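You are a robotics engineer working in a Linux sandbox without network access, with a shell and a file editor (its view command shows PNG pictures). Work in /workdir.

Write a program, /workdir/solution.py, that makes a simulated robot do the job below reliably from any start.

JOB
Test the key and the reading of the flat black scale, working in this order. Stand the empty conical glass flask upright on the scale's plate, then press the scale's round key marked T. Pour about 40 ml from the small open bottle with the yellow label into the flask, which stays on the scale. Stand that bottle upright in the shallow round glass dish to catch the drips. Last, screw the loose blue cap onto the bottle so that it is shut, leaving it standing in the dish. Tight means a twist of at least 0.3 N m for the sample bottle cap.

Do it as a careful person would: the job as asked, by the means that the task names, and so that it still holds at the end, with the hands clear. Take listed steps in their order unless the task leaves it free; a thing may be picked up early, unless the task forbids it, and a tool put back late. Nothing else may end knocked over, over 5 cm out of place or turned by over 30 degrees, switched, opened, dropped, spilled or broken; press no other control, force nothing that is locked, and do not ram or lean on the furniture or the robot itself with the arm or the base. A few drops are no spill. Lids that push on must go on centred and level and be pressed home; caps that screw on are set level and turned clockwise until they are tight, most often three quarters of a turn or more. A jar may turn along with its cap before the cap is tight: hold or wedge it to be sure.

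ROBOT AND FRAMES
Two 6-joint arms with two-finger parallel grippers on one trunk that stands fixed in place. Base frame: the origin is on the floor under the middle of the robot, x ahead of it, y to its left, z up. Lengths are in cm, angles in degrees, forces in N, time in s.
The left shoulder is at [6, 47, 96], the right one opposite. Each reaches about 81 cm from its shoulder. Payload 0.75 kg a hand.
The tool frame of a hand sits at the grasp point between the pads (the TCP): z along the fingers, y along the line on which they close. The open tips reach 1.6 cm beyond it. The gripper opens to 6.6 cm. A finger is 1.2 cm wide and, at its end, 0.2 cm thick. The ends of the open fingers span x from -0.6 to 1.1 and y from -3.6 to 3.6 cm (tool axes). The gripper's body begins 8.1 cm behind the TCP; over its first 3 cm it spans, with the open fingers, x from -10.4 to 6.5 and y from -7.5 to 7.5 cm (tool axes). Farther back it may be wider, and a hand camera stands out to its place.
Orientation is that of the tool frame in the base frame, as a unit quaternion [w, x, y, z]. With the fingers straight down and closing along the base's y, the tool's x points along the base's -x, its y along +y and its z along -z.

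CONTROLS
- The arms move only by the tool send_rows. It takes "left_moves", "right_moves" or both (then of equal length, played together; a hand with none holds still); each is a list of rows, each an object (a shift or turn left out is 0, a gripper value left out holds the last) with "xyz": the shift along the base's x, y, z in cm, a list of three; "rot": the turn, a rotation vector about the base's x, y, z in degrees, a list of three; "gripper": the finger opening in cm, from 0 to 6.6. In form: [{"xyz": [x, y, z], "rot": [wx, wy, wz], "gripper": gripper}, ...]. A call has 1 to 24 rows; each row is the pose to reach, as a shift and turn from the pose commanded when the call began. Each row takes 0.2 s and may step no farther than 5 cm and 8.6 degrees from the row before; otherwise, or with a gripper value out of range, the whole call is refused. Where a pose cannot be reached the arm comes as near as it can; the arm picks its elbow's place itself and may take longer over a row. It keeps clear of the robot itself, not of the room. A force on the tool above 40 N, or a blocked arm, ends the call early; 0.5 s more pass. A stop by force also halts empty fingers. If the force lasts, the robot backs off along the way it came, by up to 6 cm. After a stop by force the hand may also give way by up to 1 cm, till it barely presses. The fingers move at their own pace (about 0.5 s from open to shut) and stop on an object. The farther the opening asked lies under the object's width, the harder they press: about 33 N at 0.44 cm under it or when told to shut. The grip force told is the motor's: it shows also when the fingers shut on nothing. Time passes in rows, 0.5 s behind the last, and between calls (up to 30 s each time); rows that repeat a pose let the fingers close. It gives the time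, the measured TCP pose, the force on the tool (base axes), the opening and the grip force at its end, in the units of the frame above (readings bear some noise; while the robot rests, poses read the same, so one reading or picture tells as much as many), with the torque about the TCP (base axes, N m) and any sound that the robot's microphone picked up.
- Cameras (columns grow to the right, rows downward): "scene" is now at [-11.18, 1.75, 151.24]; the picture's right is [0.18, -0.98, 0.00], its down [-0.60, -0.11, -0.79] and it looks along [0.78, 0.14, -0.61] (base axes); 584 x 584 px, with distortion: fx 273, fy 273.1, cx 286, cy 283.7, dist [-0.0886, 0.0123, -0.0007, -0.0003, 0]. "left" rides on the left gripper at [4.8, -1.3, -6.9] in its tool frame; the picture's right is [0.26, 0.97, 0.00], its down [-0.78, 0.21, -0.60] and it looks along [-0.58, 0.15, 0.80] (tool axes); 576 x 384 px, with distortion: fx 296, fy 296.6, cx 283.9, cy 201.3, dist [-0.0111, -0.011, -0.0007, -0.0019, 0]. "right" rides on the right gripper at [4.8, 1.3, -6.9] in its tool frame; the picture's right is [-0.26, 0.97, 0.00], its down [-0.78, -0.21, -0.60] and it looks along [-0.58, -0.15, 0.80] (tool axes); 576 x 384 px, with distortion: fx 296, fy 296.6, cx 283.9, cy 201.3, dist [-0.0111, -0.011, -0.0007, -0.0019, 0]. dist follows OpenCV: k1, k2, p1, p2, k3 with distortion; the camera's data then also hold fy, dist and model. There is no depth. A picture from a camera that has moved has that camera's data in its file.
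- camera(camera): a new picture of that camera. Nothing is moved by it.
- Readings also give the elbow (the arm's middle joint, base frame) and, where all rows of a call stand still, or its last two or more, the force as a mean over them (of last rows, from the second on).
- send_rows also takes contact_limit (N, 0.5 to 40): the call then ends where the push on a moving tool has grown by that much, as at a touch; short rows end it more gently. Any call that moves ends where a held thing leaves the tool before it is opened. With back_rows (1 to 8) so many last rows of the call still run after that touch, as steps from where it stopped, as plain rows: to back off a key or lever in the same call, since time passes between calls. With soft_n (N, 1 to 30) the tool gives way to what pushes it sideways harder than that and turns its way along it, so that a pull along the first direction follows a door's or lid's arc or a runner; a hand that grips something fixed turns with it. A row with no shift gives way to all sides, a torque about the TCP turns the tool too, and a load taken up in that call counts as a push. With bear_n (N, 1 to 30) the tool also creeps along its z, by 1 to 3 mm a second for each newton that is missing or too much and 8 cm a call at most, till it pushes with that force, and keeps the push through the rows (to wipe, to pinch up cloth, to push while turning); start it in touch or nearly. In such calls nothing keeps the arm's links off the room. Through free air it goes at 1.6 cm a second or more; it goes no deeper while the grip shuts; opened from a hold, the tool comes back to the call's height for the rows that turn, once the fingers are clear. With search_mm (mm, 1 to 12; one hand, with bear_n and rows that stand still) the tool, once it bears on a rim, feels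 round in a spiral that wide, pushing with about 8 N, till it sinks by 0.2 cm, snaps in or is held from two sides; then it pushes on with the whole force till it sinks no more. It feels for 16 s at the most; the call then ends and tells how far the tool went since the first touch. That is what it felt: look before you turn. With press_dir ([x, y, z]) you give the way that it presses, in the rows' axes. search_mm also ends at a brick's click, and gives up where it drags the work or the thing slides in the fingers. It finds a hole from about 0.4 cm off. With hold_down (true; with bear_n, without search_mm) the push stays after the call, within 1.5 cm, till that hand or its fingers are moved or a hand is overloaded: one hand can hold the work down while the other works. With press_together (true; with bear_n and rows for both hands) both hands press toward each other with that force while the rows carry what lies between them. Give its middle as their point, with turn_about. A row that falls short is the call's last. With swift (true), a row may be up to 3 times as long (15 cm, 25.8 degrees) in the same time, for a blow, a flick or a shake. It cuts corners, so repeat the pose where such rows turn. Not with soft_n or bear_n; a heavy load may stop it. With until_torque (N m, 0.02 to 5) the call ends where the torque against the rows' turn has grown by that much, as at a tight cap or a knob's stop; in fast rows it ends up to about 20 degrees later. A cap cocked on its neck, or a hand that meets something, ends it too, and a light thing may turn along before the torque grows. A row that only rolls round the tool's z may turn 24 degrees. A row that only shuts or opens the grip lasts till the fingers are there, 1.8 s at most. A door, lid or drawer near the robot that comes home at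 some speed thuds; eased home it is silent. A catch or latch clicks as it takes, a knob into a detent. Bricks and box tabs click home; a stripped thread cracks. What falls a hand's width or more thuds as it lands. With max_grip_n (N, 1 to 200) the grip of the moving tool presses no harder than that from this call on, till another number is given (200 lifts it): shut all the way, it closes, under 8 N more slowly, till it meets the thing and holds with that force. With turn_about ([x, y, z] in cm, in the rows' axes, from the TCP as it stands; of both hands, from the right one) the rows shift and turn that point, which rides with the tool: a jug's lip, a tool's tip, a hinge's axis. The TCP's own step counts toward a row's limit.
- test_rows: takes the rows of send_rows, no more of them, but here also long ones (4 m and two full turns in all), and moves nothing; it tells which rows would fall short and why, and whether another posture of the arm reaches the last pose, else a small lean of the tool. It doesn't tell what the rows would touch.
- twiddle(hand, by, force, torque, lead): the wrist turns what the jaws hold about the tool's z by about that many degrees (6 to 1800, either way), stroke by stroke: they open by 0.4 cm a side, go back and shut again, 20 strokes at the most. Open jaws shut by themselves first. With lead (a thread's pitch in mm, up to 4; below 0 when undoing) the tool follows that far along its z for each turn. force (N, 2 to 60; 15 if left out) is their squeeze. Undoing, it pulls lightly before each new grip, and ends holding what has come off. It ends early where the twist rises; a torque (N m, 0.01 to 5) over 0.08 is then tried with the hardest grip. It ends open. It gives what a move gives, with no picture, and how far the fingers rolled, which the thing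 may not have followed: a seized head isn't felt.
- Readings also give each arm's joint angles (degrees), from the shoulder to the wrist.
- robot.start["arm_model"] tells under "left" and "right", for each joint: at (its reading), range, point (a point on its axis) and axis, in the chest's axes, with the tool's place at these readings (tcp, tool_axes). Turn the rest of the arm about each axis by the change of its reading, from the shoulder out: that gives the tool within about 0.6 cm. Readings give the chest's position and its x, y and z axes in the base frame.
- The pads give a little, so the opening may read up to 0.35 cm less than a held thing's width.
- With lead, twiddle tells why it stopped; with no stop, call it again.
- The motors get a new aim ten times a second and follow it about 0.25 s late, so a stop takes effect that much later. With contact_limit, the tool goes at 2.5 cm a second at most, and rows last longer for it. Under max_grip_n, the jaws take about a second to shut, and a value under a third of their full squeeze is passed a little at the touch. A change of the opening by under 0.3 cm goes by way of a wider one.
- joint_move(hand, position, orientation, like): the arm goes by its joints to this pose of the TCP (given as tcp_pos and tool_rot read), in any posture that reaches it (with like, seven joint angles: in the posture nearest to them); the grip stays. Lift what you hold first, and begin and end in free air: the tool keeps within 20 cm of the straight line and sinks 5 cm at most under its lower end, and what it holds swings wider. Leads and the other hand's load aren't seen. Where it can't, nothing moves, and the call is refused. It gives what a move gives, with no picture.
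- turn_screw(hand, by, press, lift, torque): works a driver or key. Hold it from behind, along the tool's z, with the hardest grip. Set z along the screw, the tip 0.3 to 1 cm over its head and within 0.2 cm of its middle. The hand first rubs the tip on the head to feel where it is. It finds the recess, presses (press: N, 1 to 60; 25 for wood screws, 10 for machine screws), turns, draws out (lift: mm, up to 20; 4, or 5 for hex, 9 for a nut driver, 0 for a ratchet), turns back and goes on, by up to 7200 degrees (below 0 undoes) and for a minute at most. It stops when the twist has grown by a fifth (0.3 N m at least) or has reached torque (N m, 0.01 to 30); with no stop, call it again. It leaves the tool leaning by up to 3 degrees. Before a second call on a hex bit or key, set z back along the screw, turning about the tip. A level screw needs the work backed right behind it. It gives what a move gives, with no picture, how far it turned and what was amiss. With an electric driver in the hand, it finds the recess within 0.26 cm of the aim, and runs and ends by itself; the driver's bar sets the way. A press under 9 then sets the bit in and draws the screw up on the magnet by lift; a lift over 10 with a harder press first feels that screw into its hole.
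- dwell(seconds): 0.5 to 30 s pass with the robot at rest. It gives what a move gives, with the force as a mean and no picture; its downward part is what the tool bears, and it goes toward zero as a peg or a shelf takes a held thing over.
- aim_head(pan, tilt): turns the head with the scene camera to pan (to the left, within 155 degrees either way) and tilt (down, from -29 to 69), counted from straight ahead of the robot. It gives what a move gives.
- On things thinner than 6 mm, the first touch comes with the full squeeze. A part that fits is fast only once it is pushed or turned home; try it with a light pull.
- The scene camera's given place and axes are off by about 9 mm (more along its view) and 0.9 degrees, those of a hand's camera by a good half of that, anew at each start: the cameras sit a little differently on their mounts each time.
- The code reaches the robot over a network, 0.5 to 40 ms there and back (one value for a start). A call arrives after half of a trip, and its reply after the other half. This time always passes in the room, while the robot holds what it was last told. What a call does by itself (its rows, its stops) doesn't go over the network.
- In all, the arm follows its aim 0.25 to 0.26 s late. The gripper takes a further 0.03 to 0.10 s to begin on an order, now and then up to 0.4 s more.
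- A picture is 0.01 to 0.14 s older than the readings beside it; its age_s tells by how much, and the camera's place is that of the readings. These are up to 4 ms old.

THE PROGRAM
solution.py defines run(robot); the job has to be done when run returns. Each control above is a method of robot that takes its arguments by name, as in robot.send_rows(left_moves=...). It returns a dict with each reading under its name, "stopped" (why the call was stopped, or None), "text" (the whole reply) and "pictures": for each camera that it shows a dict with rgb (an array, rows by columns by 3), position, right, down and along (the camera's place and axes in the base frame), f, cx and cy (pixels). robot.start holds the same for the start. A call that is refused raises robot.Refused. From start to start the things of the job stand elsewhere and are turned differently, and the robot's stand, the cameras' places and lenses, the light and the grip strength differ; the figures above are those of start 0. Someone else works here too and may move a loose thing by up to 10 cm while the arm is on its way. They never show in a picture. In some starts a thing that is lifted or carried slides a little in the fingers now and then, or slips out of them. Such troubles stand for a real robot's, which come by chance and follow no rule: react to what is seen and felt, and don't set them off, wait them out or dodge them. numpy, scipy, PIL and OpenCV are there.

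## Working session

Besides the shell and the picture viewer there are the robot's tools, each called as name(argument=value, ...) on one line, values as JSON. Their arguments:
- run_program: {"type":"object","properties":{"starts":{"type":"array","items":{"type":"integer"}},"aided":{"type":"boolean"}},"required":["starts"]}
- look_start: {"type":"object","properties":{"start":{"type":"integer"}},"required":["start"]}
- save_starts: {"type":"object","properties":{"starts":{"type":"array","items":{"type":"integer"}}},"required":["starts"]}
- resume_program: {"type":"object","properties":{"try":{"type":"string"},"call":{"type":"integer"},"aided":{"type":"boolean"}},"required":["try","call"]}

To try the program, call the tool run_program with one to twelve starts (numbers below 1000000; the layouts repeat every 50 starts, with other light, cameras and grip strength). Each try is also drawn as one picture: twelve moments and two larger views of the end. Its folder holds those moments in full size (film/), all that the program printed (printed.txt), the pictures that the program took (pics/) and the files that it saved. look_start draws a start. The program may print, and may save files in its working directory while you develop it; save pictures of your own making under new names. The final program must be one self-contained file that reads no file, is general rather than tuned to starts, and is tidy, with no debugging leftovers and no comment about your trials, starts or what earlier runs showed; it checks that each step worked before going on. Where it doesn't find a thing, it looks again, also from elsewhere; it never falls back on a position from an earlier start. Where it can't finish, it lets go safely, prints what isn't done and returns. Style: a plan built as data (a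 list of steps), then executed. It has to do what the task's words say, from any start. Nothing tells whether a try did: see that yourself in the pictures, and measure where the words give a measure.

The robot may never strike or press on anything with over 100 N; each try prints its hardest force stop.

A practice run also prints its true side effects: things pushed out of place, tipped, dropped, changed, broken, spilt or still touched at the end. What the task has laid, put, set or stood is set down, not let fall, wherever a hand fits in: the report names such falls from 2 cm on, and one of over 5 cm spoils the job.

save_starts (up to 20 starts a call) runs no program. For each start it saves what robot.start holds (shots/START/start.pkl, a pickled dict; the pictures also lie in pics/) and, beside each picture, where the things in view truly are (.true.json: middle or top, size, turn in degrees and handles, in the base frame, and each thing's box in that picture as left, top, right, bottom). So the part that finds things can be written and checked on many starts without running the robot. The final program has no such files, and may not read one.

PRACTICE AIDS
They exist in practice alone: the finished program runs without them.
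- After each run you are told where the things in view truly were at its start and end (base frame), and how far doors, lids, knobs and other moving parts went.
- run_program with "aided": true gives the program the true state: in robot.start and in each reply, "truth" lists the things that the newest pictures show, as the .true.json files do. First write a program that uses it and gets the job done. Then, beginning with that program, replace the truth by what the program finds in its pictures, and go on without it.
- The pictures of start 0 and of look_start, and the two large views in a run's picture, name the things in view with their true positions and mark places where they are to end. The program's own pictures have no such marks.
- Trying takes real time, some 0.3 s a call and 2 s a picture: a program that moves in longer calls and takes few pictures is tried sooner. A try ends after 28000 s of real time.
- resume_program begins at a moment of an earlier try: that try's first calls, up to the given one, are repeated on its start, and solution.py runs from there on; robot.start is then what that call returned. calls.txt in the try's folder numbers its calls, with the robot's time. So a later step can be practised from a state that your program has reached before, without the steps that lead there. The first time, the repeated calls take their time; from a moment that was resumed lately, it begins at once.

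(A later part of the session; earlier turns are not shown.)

```bash
cd /workdir && cat build.sh && wc -l src/* && cat src/a_head.py src/b_geom.py
```

```text
#!/bin/sh
cd /workdir; cat src/[a-z]_*.py "$@" > solution.py; cat src/[a-z]_*.py > sol.py
   17 src/a_head.py
  105 src/b_geom.py
  166 src/c_view.py
   98 src/d_things.py
  249 src/e_arm.py
  147 src/f_skills.py
  169 src/g_steps.py
  951 total
"""Weigh about 40 ml of a sample into a flask, stand the bottle in its dish and cap it.

Lengths are in cm and angles in degrees. Places are given in the bench frame: its origin lies on
the table under the middle of the scale, x points from the display to the scale's back, z is up.
Each arm learns where it stands in that frame from its own camera's pictures of the scale.
"""
from copy import copy
from dataclasses import dataclass
from itertools import product

import cv2
import numpy as np
from scipy.ndimage import gaussian_filter1d, map_coordinates
from scipy.optimize import least_squares
from scipy.spatial.transform import Rotation

def note(*a): pass

# ---------------------------------------------------------------- geometry

UP = np.array([0.0, 0.0, 1.0])


class Trouble(Exception):
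    """A step did not work out this time."""


def rotation(vector):
    return Rotation.from_rotvec(np.array(vector, float), degrees=True).as_matrix()


def rotation_vector(matrix):
    return Rotation.from_matrix(matrix).as_rotvec(degrees=True)


def about_x(angle):
    return rotation([angle, 0, 0])


def about_y(angle):
    return rotation([0, angle, 0])


def about_z(angle):
    return rotation([0, 0, angle])


def norm(vectors):
    return np.linalg.norm(vectors, axis=-1)


def unit(vectors):
    return vectors / (norm(vectors)[..., None] + 1e-9)


def level(vectors):
    return vectors * np.array([1.0, 1.0, 0.0])


def at_height(point, height):
    return level(point) + height * UP


def heading(vector):
    return np.degrees(np.arctan2(vector[1], vector[0]))


def tilt_of(axis):
    return np.degrees(np.arccos(np.clip(axis[2], -1, 1)))


def span(half, step):
    return np.arange(-half, half + step / 2, step)


def lattice(*axes):
    """All combinations of the given values, one to a row."""
    return np.stack(np.meshgrid(*axes, indexing="ij"), -1).reshape(-1, len(axes)).astype(float)


UPPER_ARM = np.array([5.955, 0.0, 30.0])
FOREARM = 30.0
WRIST_TO_TCP = 19.98
# The wrist is kept bent: when it is nearly straight, the hand strays from where it is read.
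JOINT_RANGE = np.array([[-170, -100, 25, -165, 14, -168], [170, 68, 172, 165, 120, 168]])


def chain(q):
    """The tool's place and axes, and each joint's place and axis, counted from the shoulder."""
    waist = about_z(q[0])
    upper = waist @ about_y(q[1])
    lower = upper @ about_y(q[2] - 90) @ about_x(q[3])
    tool = lower @ about_y(q[4] + 90) @ about_z(q[5])
    elbow = upper @ UPPER_ARM
    wrist = elbow + FOREARM * lower[:, 0]
    pivots = np.array([np.zeros(3), np.zeros(3), elbow, wrist, wrist, wrist])
    axes = np.array([UP, waist[:, 1], waist[:, 1], lower[:, 0], lower[:, 1], tool[:, 2]])
    return wrist + WRIST_TO_TCP * tool[:, 2], tool, pivots, axes


def tool_axes(azimuth, pitch, roll=0.0):
    """Fingers toward the azimuth, pitched down from level, then rolled about themselves."""
    return about_z(azimuth) @ about_y(pitch + 90) @ about_z(roll)


def inverse(tcp, tool):
    """Joint angles for a tool pose counted from the shoulder, or None if it is out of reach."""
    wrist = tcp - WRIST_TO_TCP * tool[:, 2]
    upper, set_back = norm(UPPER_ARM), np.degrees(np.arctan2(UPPER_ARM[0], UPPER_ARM[2]))
    cosine = (wrist @ wrist - upper**2 - FOREARM**2) / (2 * upper * FOREARM)
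    if abs(cosine) > 1:
        return None
    bend = np.arccos(cosine)
    lift = np.degrees(np.arctan2(FOREARM * np.sin(bend), upper + FOREARM * cosine))
    arm = heading(wrist), tilt_of(unit(wrist)) - lift - set_back, np.degrees(bend) + set_back
    rest = (about_z(arm[0]) @ about_y(arm[1] + arm[2] - 90)).T @ tool
    twist = np.degrees(np.arctan2(rest[1, 2], -rest[2, 2]))
    rest = about_x(-twist) @ rest
    pitch, roll = np.arctan2(-rest[2, 2], rest[0, 2]), np.arctan2(rest[1, 0], rest[1, 1])
    q = np.array([*arm, twist, np.degrees(pitch), np.degrees(roll)])
    return q if (JOINT_RANGE[0] <= q).all() and (q <= JOINT_RANGE[1]).all() else None
```

```bash
cd /workdir && cat src/c_view.py
```

```text
# ---------------------------------------------------------------- pictures

TABLE_HEIGHT = 90.0
TABLE_FRONT, TABLE_BACK = -21.0, 9.5
SCALE_HALF = np.array([11.0, 8.47])
SCALE_TOP, SCALE_RIM = 1.8, 1.7
PAN = np.array([1.8, 0.0, SCALE_TOP])
DISPLAY = np.array([-8.6, 0.0, 1.85])
DISPLAY_HALF = np.array([1.2, 3.0])
KEY = np.array([-8.6, -5.5, 2.1])
GLOW = 0.24  # pixels by which a bright area spreads into a dark one


class View:
    """A picture with its camera's place and axes, and a mask of what the fingers leave free."""

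    def __init__(self, picture):
        self.rgb = np.asarray(picture["rgb"], np.float32)
        self.grey = self.rgb.mean(2)
        self.free = np.ones(self.grey.shape, np.uint8)
        self.focal = np.array([picture["f"], picture["fy"]])
        self.centre = np.array([picture["cx"], picture["cy"]])
        self.distortion = picture["dist"][:4]
        self.place = np.array(picture["position"], float)
        axes = np.c_[picture["right"], picture["down"], picture["along"]]
        self.axes = Rotation.from_matrix(axes).as_matrix()

    def moved(self, change):
        """The camera's pose after a shift and a turn (six numbers, or rows of six)."""
        return self.place + change[..., :3], rotation(change[..., 3:]) @ self.axes

    def pixels(self, points, pose=None):
        place, axes = pose or (self.place, self.axes)
        seen = (points - place[..., None, :]) @ axes
        depth = np.maximum(seen[..., 2], 0.3)
        x, y = seen[..., 0] / depth, seen[..., 1] / depth
        k1, k2, p1, p2 = self.distortion
        r2 = np.minimum(x * x + y * y, 3)
        gain = 1 + r2 * (k1 + k2 * r2) + 2 * (p1 * y + p2 * x)
        return np.stack([x * gain + p2 * r2, y * gain + p1 * r2], -1) * self.focal + self.centre

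    def hide(self, points):
        """Mask what lies behind the body that the points span."""
        corners = cv2.convexHull(self.pixels(points).clip(-2000, 2000).astype(np.int32))
        cv2.fillConvexPoly(self.free, corners, 0)
        cv2.polylines(self.free, [corners], True, 0, 9)

    def flat(self, xs, ys, height):
        """The picture redrawn on a level plane, with x down the rows and y along them."""
        pixels = self.pixels(lattice(xs, ys, [height]))
        return sample(self.grey, pixels).reshape(len(xs), len(ys))


def sample(image, pixels, order=1):
    return map_coordinates(image, [pixels[..., 1], pixels[..., 0]], order=order)


def across(tangents):
    return unit(tangents[..., ::-1] * [-1, 1])


def edge(start, end, count, bright):
    """Points of a straight edge, each with a neighbour along it and one on its bright side."""
    points = np.linspace(start, end, count)
    along = unit(points[-1] - points[0])
    return np.stack([points, points + 0.05 * along, points + 0.05 * np.array(bright)])


def scale_edges(eye):
    """Edges of the display, the table's back and the plate, less those seen against its shadow."""
    (x, _, z), (deep, wide), (long, broad) = DISPLAY, DISPLAY_HALF, SCALE_HALF
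    edges = []
    if eye[0] > -long - 3:
        edges.append(edge([-long, -6, SCALE_RIM], [-long, 6, SCALE_RIM], 16, [-1, 0, 0]))
    for s in (1, -1):
        edges += [edge([x + s * deep, -2.6, z], [x + s * deep, 2.6, z], 12, [-s, 0, 0]),
                  edge([x - 0.8, s * wide, z], [x + 0.8, s * wide, z], 8, [0, -s, 0]),
                  edge([TABLE_BACK, s * 13, 0], [TABLE_BACK, s * 38, 0], 16, [-1, 0, 0])]
        if s * eye[1] < broad + 3:
            edges.append(edge([-8.5, s * broad, SCALE_RIM], [6, s * broad, SCALE_RIM], 24, [0, s, 0]))
    return np.concatenate(edges, 1)


FINGER_LINES = np.array([
    [[-0.155, -0.03, 1.58], [-2.83, 0.69, -6.0]],
    [[0.805, 0.22, 1.58], [2.37, 3.36, -6.0]],
    [[-0.155, -0.03, 1.58], [0.805, -0.025, 1.58]],
])
FINGER_HULL = np.vstack([*FINGER_LINES, [[-2.8, 3.4, -6], [2.4, 0.7, -5], [3.3, 2.5, -5.2]]])


def on_finger(points, side, opening):
    """Tool coordinates of points that are counted from a finger's inner face."""
    return (np.array(points) + [0, opening / 2, 0]) * [1, side, 1]


def finger_edges(opening):
    """The outline of both fingers in the tool frame, as the hand's own camera sees it."""
    edges = []
    for side in (1, -1):
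        (a, b), (c, d), (e, f) = on_finger(FINGER_LINES, side, opening)
        edges += [edge(a + 0.03 * (b - a), a + 0.55 * (b - a), 20, [-1, 0, 0]),
                  edge(c + 0.03 * (d - c), c + 0.4 * (d - c), 20, [1, 0, 0]),
                  edge(e + 0.2 * (f - e), e + 0.8 * (f - e), 8, [0, 0, 1])]
    return np.concatenate(edges, 1)


def edge_normals(view, edges):
    at, ahead, bright = view.pixels(edges)
    normals = across(ahead - at)
    return at, normals * np.sign(((bright - at) * normals).sum(1))[:, None]


def trace_edges(view, edges, reach):
    """Near each edge point, the pixel where the picture steps most steeply from dark to bright."""
    at, normals = edge_normals(view, edges)
    steps = span(reach + 2, 0.25)
    lines = at[:, None] + normals[:, None] * steps[:, None]
    grey = np.mean([sample(view.grey, lines + k * across(normals)[:, None]) for k in (-1, 0, 1)], 0)
    slopes = 4 * gaussian_filter1d(grey, 3, axis=1, order=1)[:, 8:-8]
    clear = sample(view.free, lines, 0).all(1) & (slopes.max(1) > 8)
    return at + normals * (steps[slopes.argmax(1) + 8, None] + GLOW), normals, clear


def align(view, edges, guesses, leeway):
    """Move the view's camera till the edges fit its picture. Gives the pose's covariance or None."""
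    normals = 4 * edge_normals(view, edges)[1]
    at = view.pixels(edges[0], view.moved(guesses))
    step = sample(view.grey, at + normals, 0) - sample(view.grey, at - normals, 0)
    shown = sample(view.free, at + normals, 0) * sample(view.free, at - normals, 0)
    best = guesses[(np.clip(step, -60, 60) * shown).sum(1).argmax()]
    view.place, view.axes = view.moved(best)
    for reach in (10, 6, 3, 2):
        found, normals, clear = trace_edges(view, edges, reach)

        def misfit(change):
            gaps = (view.pixels(edges[0], view.moved(change)) - found) * normals
            return np.r_[gaps[clear].sum(1), 0.3 * (best + change) / leeway]

        fit = least_squares(misfit, np.zeros(6), loss="cauchy", f_scale=max(0.4, reach / 5))
        view.place, view.axes = view.moved(fit.x)
        best = best + fit.x
    fitting = (abs(fit.fun[:-6]) < 0.7).sum()
    view.info = fitting, clear.sum(), np.median(abs(fit.fun)), best, found, normals, clear
    if fitting < max(45, 0.7 * clear.sum()):
        return None
    return 0.5**2 * np.linalg.inv(fit.jac.T @ fit.jac + np.diag((0.3 / leeway) ** 2))


def find_bench(view):
    """Origin and heading of the bench frame from the head camera's picture, or None."""
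    xs, ys = np.arange(10, 100, 0.4), np.arange(-55, 55, 0.4)
    above = np.log(view.flat(xs, ys, TABLE_HEIGHT + SCALE_TOP) + 20)
    patch = span(14, 0.4)
    matches = []
    for yaw in span(30, 1.5):
        points = (lattice(patch, patch, [0]) @ about_z(yaw))[:, :2]
        dark = (abs(points) < SCALE_HALF).all(1) | (points[:, 0] > TABLE_BACK - 1.5)
        bright = ~dark | (abs(points - DISPLAY[:2]) < DISPLAY_HALF).all(1)
        pattern = bright.reshape(len(patch), -1).astype(np.float32)
        _, score, _, (j, i) = cv2.minMaxLoc(cv2.matchTemplate(above, pattern, cv2.TM_CCOEFF_NORMED))
        matches.append((score, xs[i] + 14, ys[j] + 14, yaw))
    score, x, y, yaw = max(matches)
    view.info = score
    return (np.array([x, y, TABLE_HEIGHT]), yaw) if score > 0.6 else None
```

```bash
cd /workdir && cat src/d_things.py src/e_arm.py
```

```text
# ---------------------------------------------------------------- round things


@dataclass(frozen=True)
class Shape:
    """A round thing by the lines that it shows, with heights counted from its foot."""

    name: str
    radius: float
    top_radius: float
    height: float
    weight: float
    walls: tuple  # straight stretches of its profile: radius and height at either end, points
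    rings: tuple  # radius, height, how far round it shows from the front, points
    blue: bool = False

    def outline(self, feet, axes, eye):
        """Points of its lines and their directions, for rows of poses."""
        feet, axes = feet[:, None], np.broadcast_to(axes, feet.shape)[:, None]
        above = ((eye - feet) * axes).sum(-1, keepdims=True)
        front = eye - feet - above * axes
        away, front = norm(front)[..., None], unit(front)
        side = np.cross(axes, front)
        points, directions = [], []
        for (r0, z0, r1, z1, count), sign in product(self.walls, (1, -1)):
            r, z = np.linspace([r0], [r1], count), np.linspace([z0], [z1], count)
            slope = (r1 - r0) / (z1 - z0)
            angle = sign * np.arccos(np.clip((r + slope * (above - z)) / away, -1, 1))
            spoke = np.cos(angle) * front + np.sin(angle) * side
            points.append(feet + r * spoke + z * axes)
            directions.append(slope * spoke + axes)
        for r, z, arc, count in self.rings:
            angle = np.radians(np.linspace([-arc], [arc], 2 * count + 1)[1::2])
            points.append(feet + r * (np.cos(angle) * front + np.sin(angle) * side) + z * axes)
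            directions.append(np.cos(angle) * side - np.sin(angle) * front)
        return np.concatenate(points, 1), np.concatenate(directions, 1)

    def hull(self, foot, axis):
        """Points on its surface."""
        side = unit(np.cross(axis, [0, 1, 0]))
        spokes = rotation(np.outer(np.arange(0, 360, 20), axis)) @ side
        sections = np.linspace([self.radius, 0], [self.top_radius, self.height], 4)
        return np.concatenate([foot + r * spokes + z * axis for r, z in sections])

    def gaps(self, foot, points):
        """How far the points are from it when it stands upright."""
        heights = points[:, 2] - foot[2]
        radii = np.interp(heights, [0, 0.7 * self.height], [self.radius, self.top_radius])
        return np.maximum(norm(level(points - foot)) - radii, heights - self.height)


FLASK = Shape("flask", 4.2, 2.0, 14.5, 1.2, walls=((4.05, 0.9, 1.8, 9.9, 14), (1.65, 11, 1.65, 13.2, 5)),
              rings=((1.8, 14.4, 180, 24), (4.2, 0.1, 100, 20)))
BOTTLE = Shape("bottle", 2.8, 2.4, 9.35, 1.7, walls=((2.8, 0.6, 2.8, 4.8, 9), (2.1, 7.7, 2.1, 8.9, 4)),
               rings=((1.95, 9.35, 180, 24), (2.28, 6.8, 100, 16), (2.72, 0.2, 90, 14)))
DISH = Shape("dish", 3.8, 3.8, 1.5, 0.3, walls=(), rings=((3.7, 1.45, 180, 48), (3.7, 0.1, 70, 10)))
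CAP = Shape("cap", 2.6, 2.6, 2.5, 0.1, walls=((2.58, 0.2, 2.58, 1.9, 5),),
            rings=((-2.45, 2.4, 80, 20), (2.6, 0.0, 80, 20)), blue=True)


def line_field(view, blue, blur):
    """At each pixel a complex number: twice the angle of the line there, and how plain it is (to 1)."""
    rgb = np.log(cv2.GaussianBlur(view.rgb, (0, 0), 0.7) + 40)
    image = rgb[..., 2] - rgb[..., :2].mean(2) if blue else rgb.mean(2)
    dx, dy = cv2.Scharr(image, -1, 1, 0) / 32, cv2.Scharr(image, -1, 0, 1) / 32
    xx, yy, xy = (cv2.GaussianBlur(part, (0, 0), blur) for part in (dx * dx, dy * dy, dx * dy))
    return (yy - xx - 2j * xy) / (xx + yy + (0.06 if blue else 0.015) * np.sqrt(xx + yy) + 1e-9)


class Finder:
    """Scores poses of a shape by how well its outline lies on the lines in some views."""

    def __init__(self, shape, views, blur=0.8):
        self.shape, self.views = shape, views
        self.fields = [line_field(view, shape.blue, blur) for view in views]

    def scores(self, feet, axes=UP, order=1):
        total, count = 0.0, 12.0
        for view, field in zip(self.views, self.fields):
            points, directions = self.shape.outline(feet, axes, view.place)
            at = view.pixels(points)
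            along = unit(view.pixels(points + 0.02 * directions) - at) @ [1, -1j]
            shown = sample(view.free, at, 0)
            total = total + ((sample(field, at, order) * along**2).real * shown).sum(1)
            count = count + shown.sum(1)
        return total / np.sqrt(count * (12 + len(self.views) * shown.shape[1]))


def locate(shape, views, places):
    """The foot of the upright shape that fits best at or near one of the places, and its score."""
    rough = Finder(shape, views, 1.6).scores(places, order=0)
    near = lattice(span(0.2, 0.2), span(0.2, 0.2), [0])
    feet = (places[np.argsort(-rough)[:40], None] + near).reshape(-1, 3)
    finder = Finder(shape, views)
    feet = feet[finder.scores(feet).argmax()] + lattice(span(0.2, 0.04), span(0.2, 0.04), [0])
    scores = finder.scores(feet)
    return feet[scores.argmax()], scores.max()

# ---------------------------------------------------------------- arms

OPEN = 6.6
SOFTNESS = np.array([0.25, 0.39, 0.21, 0.8, 0.8, 1.5])  # degrees that a joint trails per N m
# How far off an arm's figures may be: shoulder's place, joint readings, camera's place and turn.
MODEL_LEEWAY = np.repeat([3, 0.15, 2, 0.5, 2.5, 0.5, 0.4], [2, 1, 1, 2, 3, 3, 3])
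POSE_SCATTER = np.repeat([0.07, 0.15], 3)
SIGHT_LINE = unit(np.array([-0.38, -0.13, 0.92]))  # passes between the right hand's open fingers
SIDE_SIGHT = unit(np.array([-0.11, -0.55, 0.82]))  # passes beside what the right hand holds
HAND_BODY = np.concatenate([
    lattice([-3, 0, 3], span(7.5, 1.5), [-8.1, -11]),  # rail
    lattice([4.7, 6.5], span(3, 1.5), [-8.1, -9.5]),  # camera
    lattice([-10.3, -8.3, -6.3], [-2, 0, 2], [-9.6, -12]),  # box opposite the camera
    lattice([-3, 0, 3], [-3, 0, 3], [-14, -17, -20, -23]),  # motor and wrist
])


@dataclass
class Load:
    """A held thing, with its foot and axis in the tool frame."""

    shape: Shape
    foot: np.ndarray
    axis: np.ndarray


class Link:
    """The robot together with its latest readings."""

    def __init__(self, robot):
        self.robot = robot
        self.readings = robot.start

    def call(self, control, **arguments):
        try:
            reply = getattr(self.robot, control)(**arguments)
        except self.robot.Refused as refusal:
            raise Trouble(f"{control} was refused: {refusal}") from refusal
        if "clock" in reply:
            self.readings = reply
        return reply

    def view(self, camera):
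        return View(self.call("camera", camera=camera)["pictures"][camera])


class Arm:
    """One arm with its camera, in the bench frame. A posture is six joint angles as they are read."""

    def __init__(self, link, hand, origin, yaw):
        self.link, self.hand = link, hand
        self.side = 1 if hand == "left" else -1
        self.held = None
        tcp, tool = self.read_pose()
        view = View(link.robot.start["pictures"][hand])
        self.mount = (view.place - tcp) @ tool, tool.T @ view.axes
        shoulder = link.robot.start["arm_model"][hand]["point"][1]
        self.shoulder = np.add(shoulder, link.readings["chest position"])
        self.nominal = np.r_[(self.shoulder - origin) @ about_z(yaw), -yaw, np.zeros(11)]
        self.model = self.nominal.copy()
        self.sightings = {}
        self.home = self.joints()

    def read(self, name):
        return np.array(self.link.readings[f"{self.hand}_{name}"])

    def read_pose(self):
        return self.read("tcp_pos"), Rotation.from_quat(np.roll(self.read("tool_rot"), -1)).as_matrix()

    def joints(self):
        """The present posture, sharpened by the finer reading of the TCP."""
        signs = [-1, 1, 1, -1, 1, -1] if self.hand == "left" else 1
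        q = np.delete(self.read("joint angles"), 2) * signs
        tcp, _, pivots, axes = chain(q)
        miss = self.read("tcp_pos") - self.shoulder - tcp
        return q + np.degrees(miss @ np.linalg.pinv(np.cross(axes, tcp - pivots), 0.08))

    def pose(self, q=None, model=None):
        model = self.model if model is None else model
        tcp, tool = chain((self.joints() if q is None else q) + model[3:9])[:2]
        return model[:3] + tcp, tool

    def camera_on(self, tcp, tool, model):
        return tcp + tool @ (self.mount[0] + model[9:12]), tool @ rotation(model[12:]) @ self.mount[1]

    def outward(self, point):
        return unit(level(point - self.model[:3]))

    def solve(self, tcp, tool):
        q = inverse(tcp - self.model[:3], tool)
        if q is None:
            raise Trouble(f"a place is out of the {self.hand} arm's reach")
        return q - self.model[3:9]

    def drawn_in(self, tcp, tool):
        """The posture for a pose, moved toward the shoulder or away from it till it is an easy one."""
        wrist = tcp - WRIST_TO_TCP * tool[:, 2] - self.model[:3]
        far = norm(level(wrist))
        easy = np.clip(far, 16, np.sqrt(max(54**2 - wrist[2] ** 2, 16**2)))
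        return self.solve(tcp + (easy - far) * unit(level(wrist)), tool)

    def posture(self, point, pitch, yaw=0.0, roll=0.0, offset=(0, 0, 0), easy=False):
        """The posture that brings the tool's offset to the point; yaw counts from the arm's plane."""
        aside = tool_axes(yaw, pitch, roll)[1] @ (offset + WRIST_TO_TCP * UP)
        way = level(point - self.model[:3])
        azimuth = heading(way) - np.degrees(np.arcsin(np.clip(aside / norm(way), -1, 1)))
        tool = tool_axes(azimuth + yaw, pitch, roll)
        return (self.drawn_in if easy else self.solve)(point - tool @ offset, tool)

    def shifted(self, q, back=0.0, up=0.0):
        """The posture with the hand drawn back along its fingers and lifted."""
        tcp, tool = self.pose(q)
        return self.solve(tcp - back * tool[:, 2] + up * UP, tool)

    def raised(self, q, height):
        tcp, tool = self.pose(q)
        return self.drawn_in(at_height(tcp, max(height, tcp[2])), tool)

    def upright(self, foot, yaw=0.0):
        """The posture in which the held thing stands upright at that place."""
        x, _, z = self.held.axis
        return self.posture(foot, np.degrees(np.arctan2(-z, -x)), yaw, 0, self.held.foot)

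    def holds(self, shape):
        return self.held is not None and self.held.shape is shape

    def load_pose(self, q=None):
        tcp, tool = self.pose(q)
        return tcp + tool @ self.held.foot, tool @ self.held.axis

    def friction(self, q):
        """The torques that the motors read while each joint creeps forward, and while it creeps back."""
        tcp, _, pivots, axes = chain(q)
        far = norm(level(pivots[3]))
        weight = np.cross(axes, tcp - pivots) @ UP * (-self.held.shape.weight / 100 if self.held else 0)
        return (weight - [0.5, 1.3 + 0.025 * far, 1.8, 0.1, 0.37, 0.07],
                weight + [0.5, 1.0 + 0.07 * far, 2.2, 0.1, 0.37, 0.07])

    def torques(self):
        _, _, pivots, axes = chain(self.joints())
        force = self.link.readings.get(f"{self.hand}_mean force", self.read("wrist_force"))
        return np.r_[np.cross(axes[:3], pivots[3] - pivots[:3]) @ force / 100, axes[3:] @ self.read("torque")]

    @staticmethod
    def aim(q, torques):
        """The command under which the soft joints stand at q while the motors read these torques."""
        sag = norm(level(chain(q)[0])) * np.array([0, 0.016, 0.008, 0, 0, 0])
        return q - sag - SOFTNESS * torques

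    def send(self, rows, **options):
        return self.link.call("send_rows", **{f"{self.hand}_moves": rows}, **options)

    def glide(self, goal, speed=1.0, **options):
        """One call that eases the joints to a posture, leading each of them by its friction."""
        start = self.joints()
        way = goal - start
        aims = [self.aim(start, self.torques())]
        count = int(effort(start, goal) / speed + 1.6)
        for share in 0.5 - 0.5 * np.cos(np.linspace(0, np.pi, count + 1)[1:]):
            q = start + share * way
            forward, back = self.friction(q)
            aim = self.aim(q, np.select([way > 0.06, way < -0.06], [forward, back], (forward + back) / 2))
            aims += list(np.linspace(aims[-1], aim, int(effort(aims[-1], aim) / 2) + 2)[1:])
        poses = [chain(aim)[:2] for aim in aims + aims[-1:] * 2]
        rows = [{"xyz": (tcp - poses[0][0]).tolist(), "rot": rotation_vector(tool @ poses[0][1].T).tolist()}
                for tcp, tool in poses[1:]]
        return self.send(rows, **options)

    def move(self, goal, speed=1.0, exact=False):
        """Go to a posture; if exact, take out what friction has left over."""
        start = self.joints()
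        for q in np.linspace(start, goal, int(effort(start, goal) / speed / 17) + 2)[1:]:
            self.advance(q, speed)
        for _ in range(3 * exact):
            if norm(chain(self.joints())[0] - chain(goal)[0]) > 0.13:
                self.advance(goal, speed)

    def advance(self, goal, speed):
        """Near full stretch the joints' friction reads as a large force, so a stop there is no contact."""
        for _ in range(6):
            stretched = min(self.joints()[2], goal[2]) < 55
            stop = self.glide(goal, speed)["stopped"]
            if not stop:
                return
            if "force" not in stop or not stretched:
                break
        raise Trouble(f"the {self.hand} arm {stop}")

    def grip(self, opening):
        self.send([{"gripper": opening}, {}, {}])
        return float(self.read("opening"))

    def fingers(self):
        return [on_finger(FINGER_HULL, side, float(self.read("opening"))) for side in (1, -1)]

    def load(self):
        return [self.held.shape.hull(self.held.foot, self.held.axis)] if self.held else []

    def body(self, q=None):
        """Points on the hand and on what it holds."""
        tcp, tool = self.pose(q)
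        fingers = [np.linspace(corners[0], corners, 5).reshape(-1, 3) for corners in self.fingers()]
        return tcp + np.concatenate([HAND_BODY, *fingers, *self.load()]) @ tool.T

    def placed(self, view, q=None, at_load=False):
        """The hand's view with its camera in the bench frame and the fingers and the load masked."""
        view, (tcp, tool) = copy(view), self.pose(q)
        view.place, view.axes = self.camera_on(tcp, tool, self.model)
        view.free = np.ones_like(view.free)
        for part in self.fingers() + ([] if at_load else self.load()):
            view.hide(tcp + part @ tool.T)
        return view

    def look(self, at_load=False):
        return self.placed(self.link.view(self.hand), at_load=at_load)

    def viewpoint(self, target, height, pitch, yaw=0.0, roll=0.0):
        """A posture with the TCP at that height from which the target shows between the fingers."""
        sight = (SIDE_SIGHT if self.held else SIGHT_LINE) * [1, -self.side, 1]
        rise = tool_axes(0, pitch, roll)[2]
        distance = (target[2] - height - rise @ self.mount[0]) / (rise @ sight)
        return self.posture(target, pitch, yaw, roll, self.mount[0] + distance * sight, easy=True)

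    def learn(self, q, view, covariance):
        """Refit the arm's model with one more sighting: of the scale from q, or of the fingers."""
        if covariance is None:
            return
        scatter = POSE_SCATTER * ([0.4, 0.4, 0.4, 1, 1, 1] if q is None else 1)
        weight = np.linalg.inv(np.linalg.cholesky(covariance + np.diag(scatter**2)))
        self.sightings[str(q)] = q, view.place, view.axes, weight

        def misfit(model):
            gaps = [(model - self.nominal) / MODEL_LEEWAY]
            for q, seen_place, seen_axes, weight in self.sightings.values():
                hand = (np.zeros(3), np.eye(3)) if q is None else self.pose(q, model)
                place, axes = self.camera_on(*hand, model)
                gaps.append(weight @ np.r_[place - seen_place, rotation_vector(axes @ seen_axes.T)])
            return np.concatenate(gaps)

        self.model = least_squares(misfit, self.model, loss="soft_l1", f_scale=2, ftol=1e-4).x


def effort(start, goal):
    """How many rows a move between two postures takes at the usual pace."""
    (tcp0, tool0), (tcp1, tool1) = chain(start)[:2], chain(goal)[:2]
    turn = max(norm(rotation_vector(tool1 @ tool0.T)), *abs(goal - start) * [1, 1, 1, 0.7, 1, 0.7])
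    return max(norm(tcp1 - tcp0) / 2.2, turn / 4)
```

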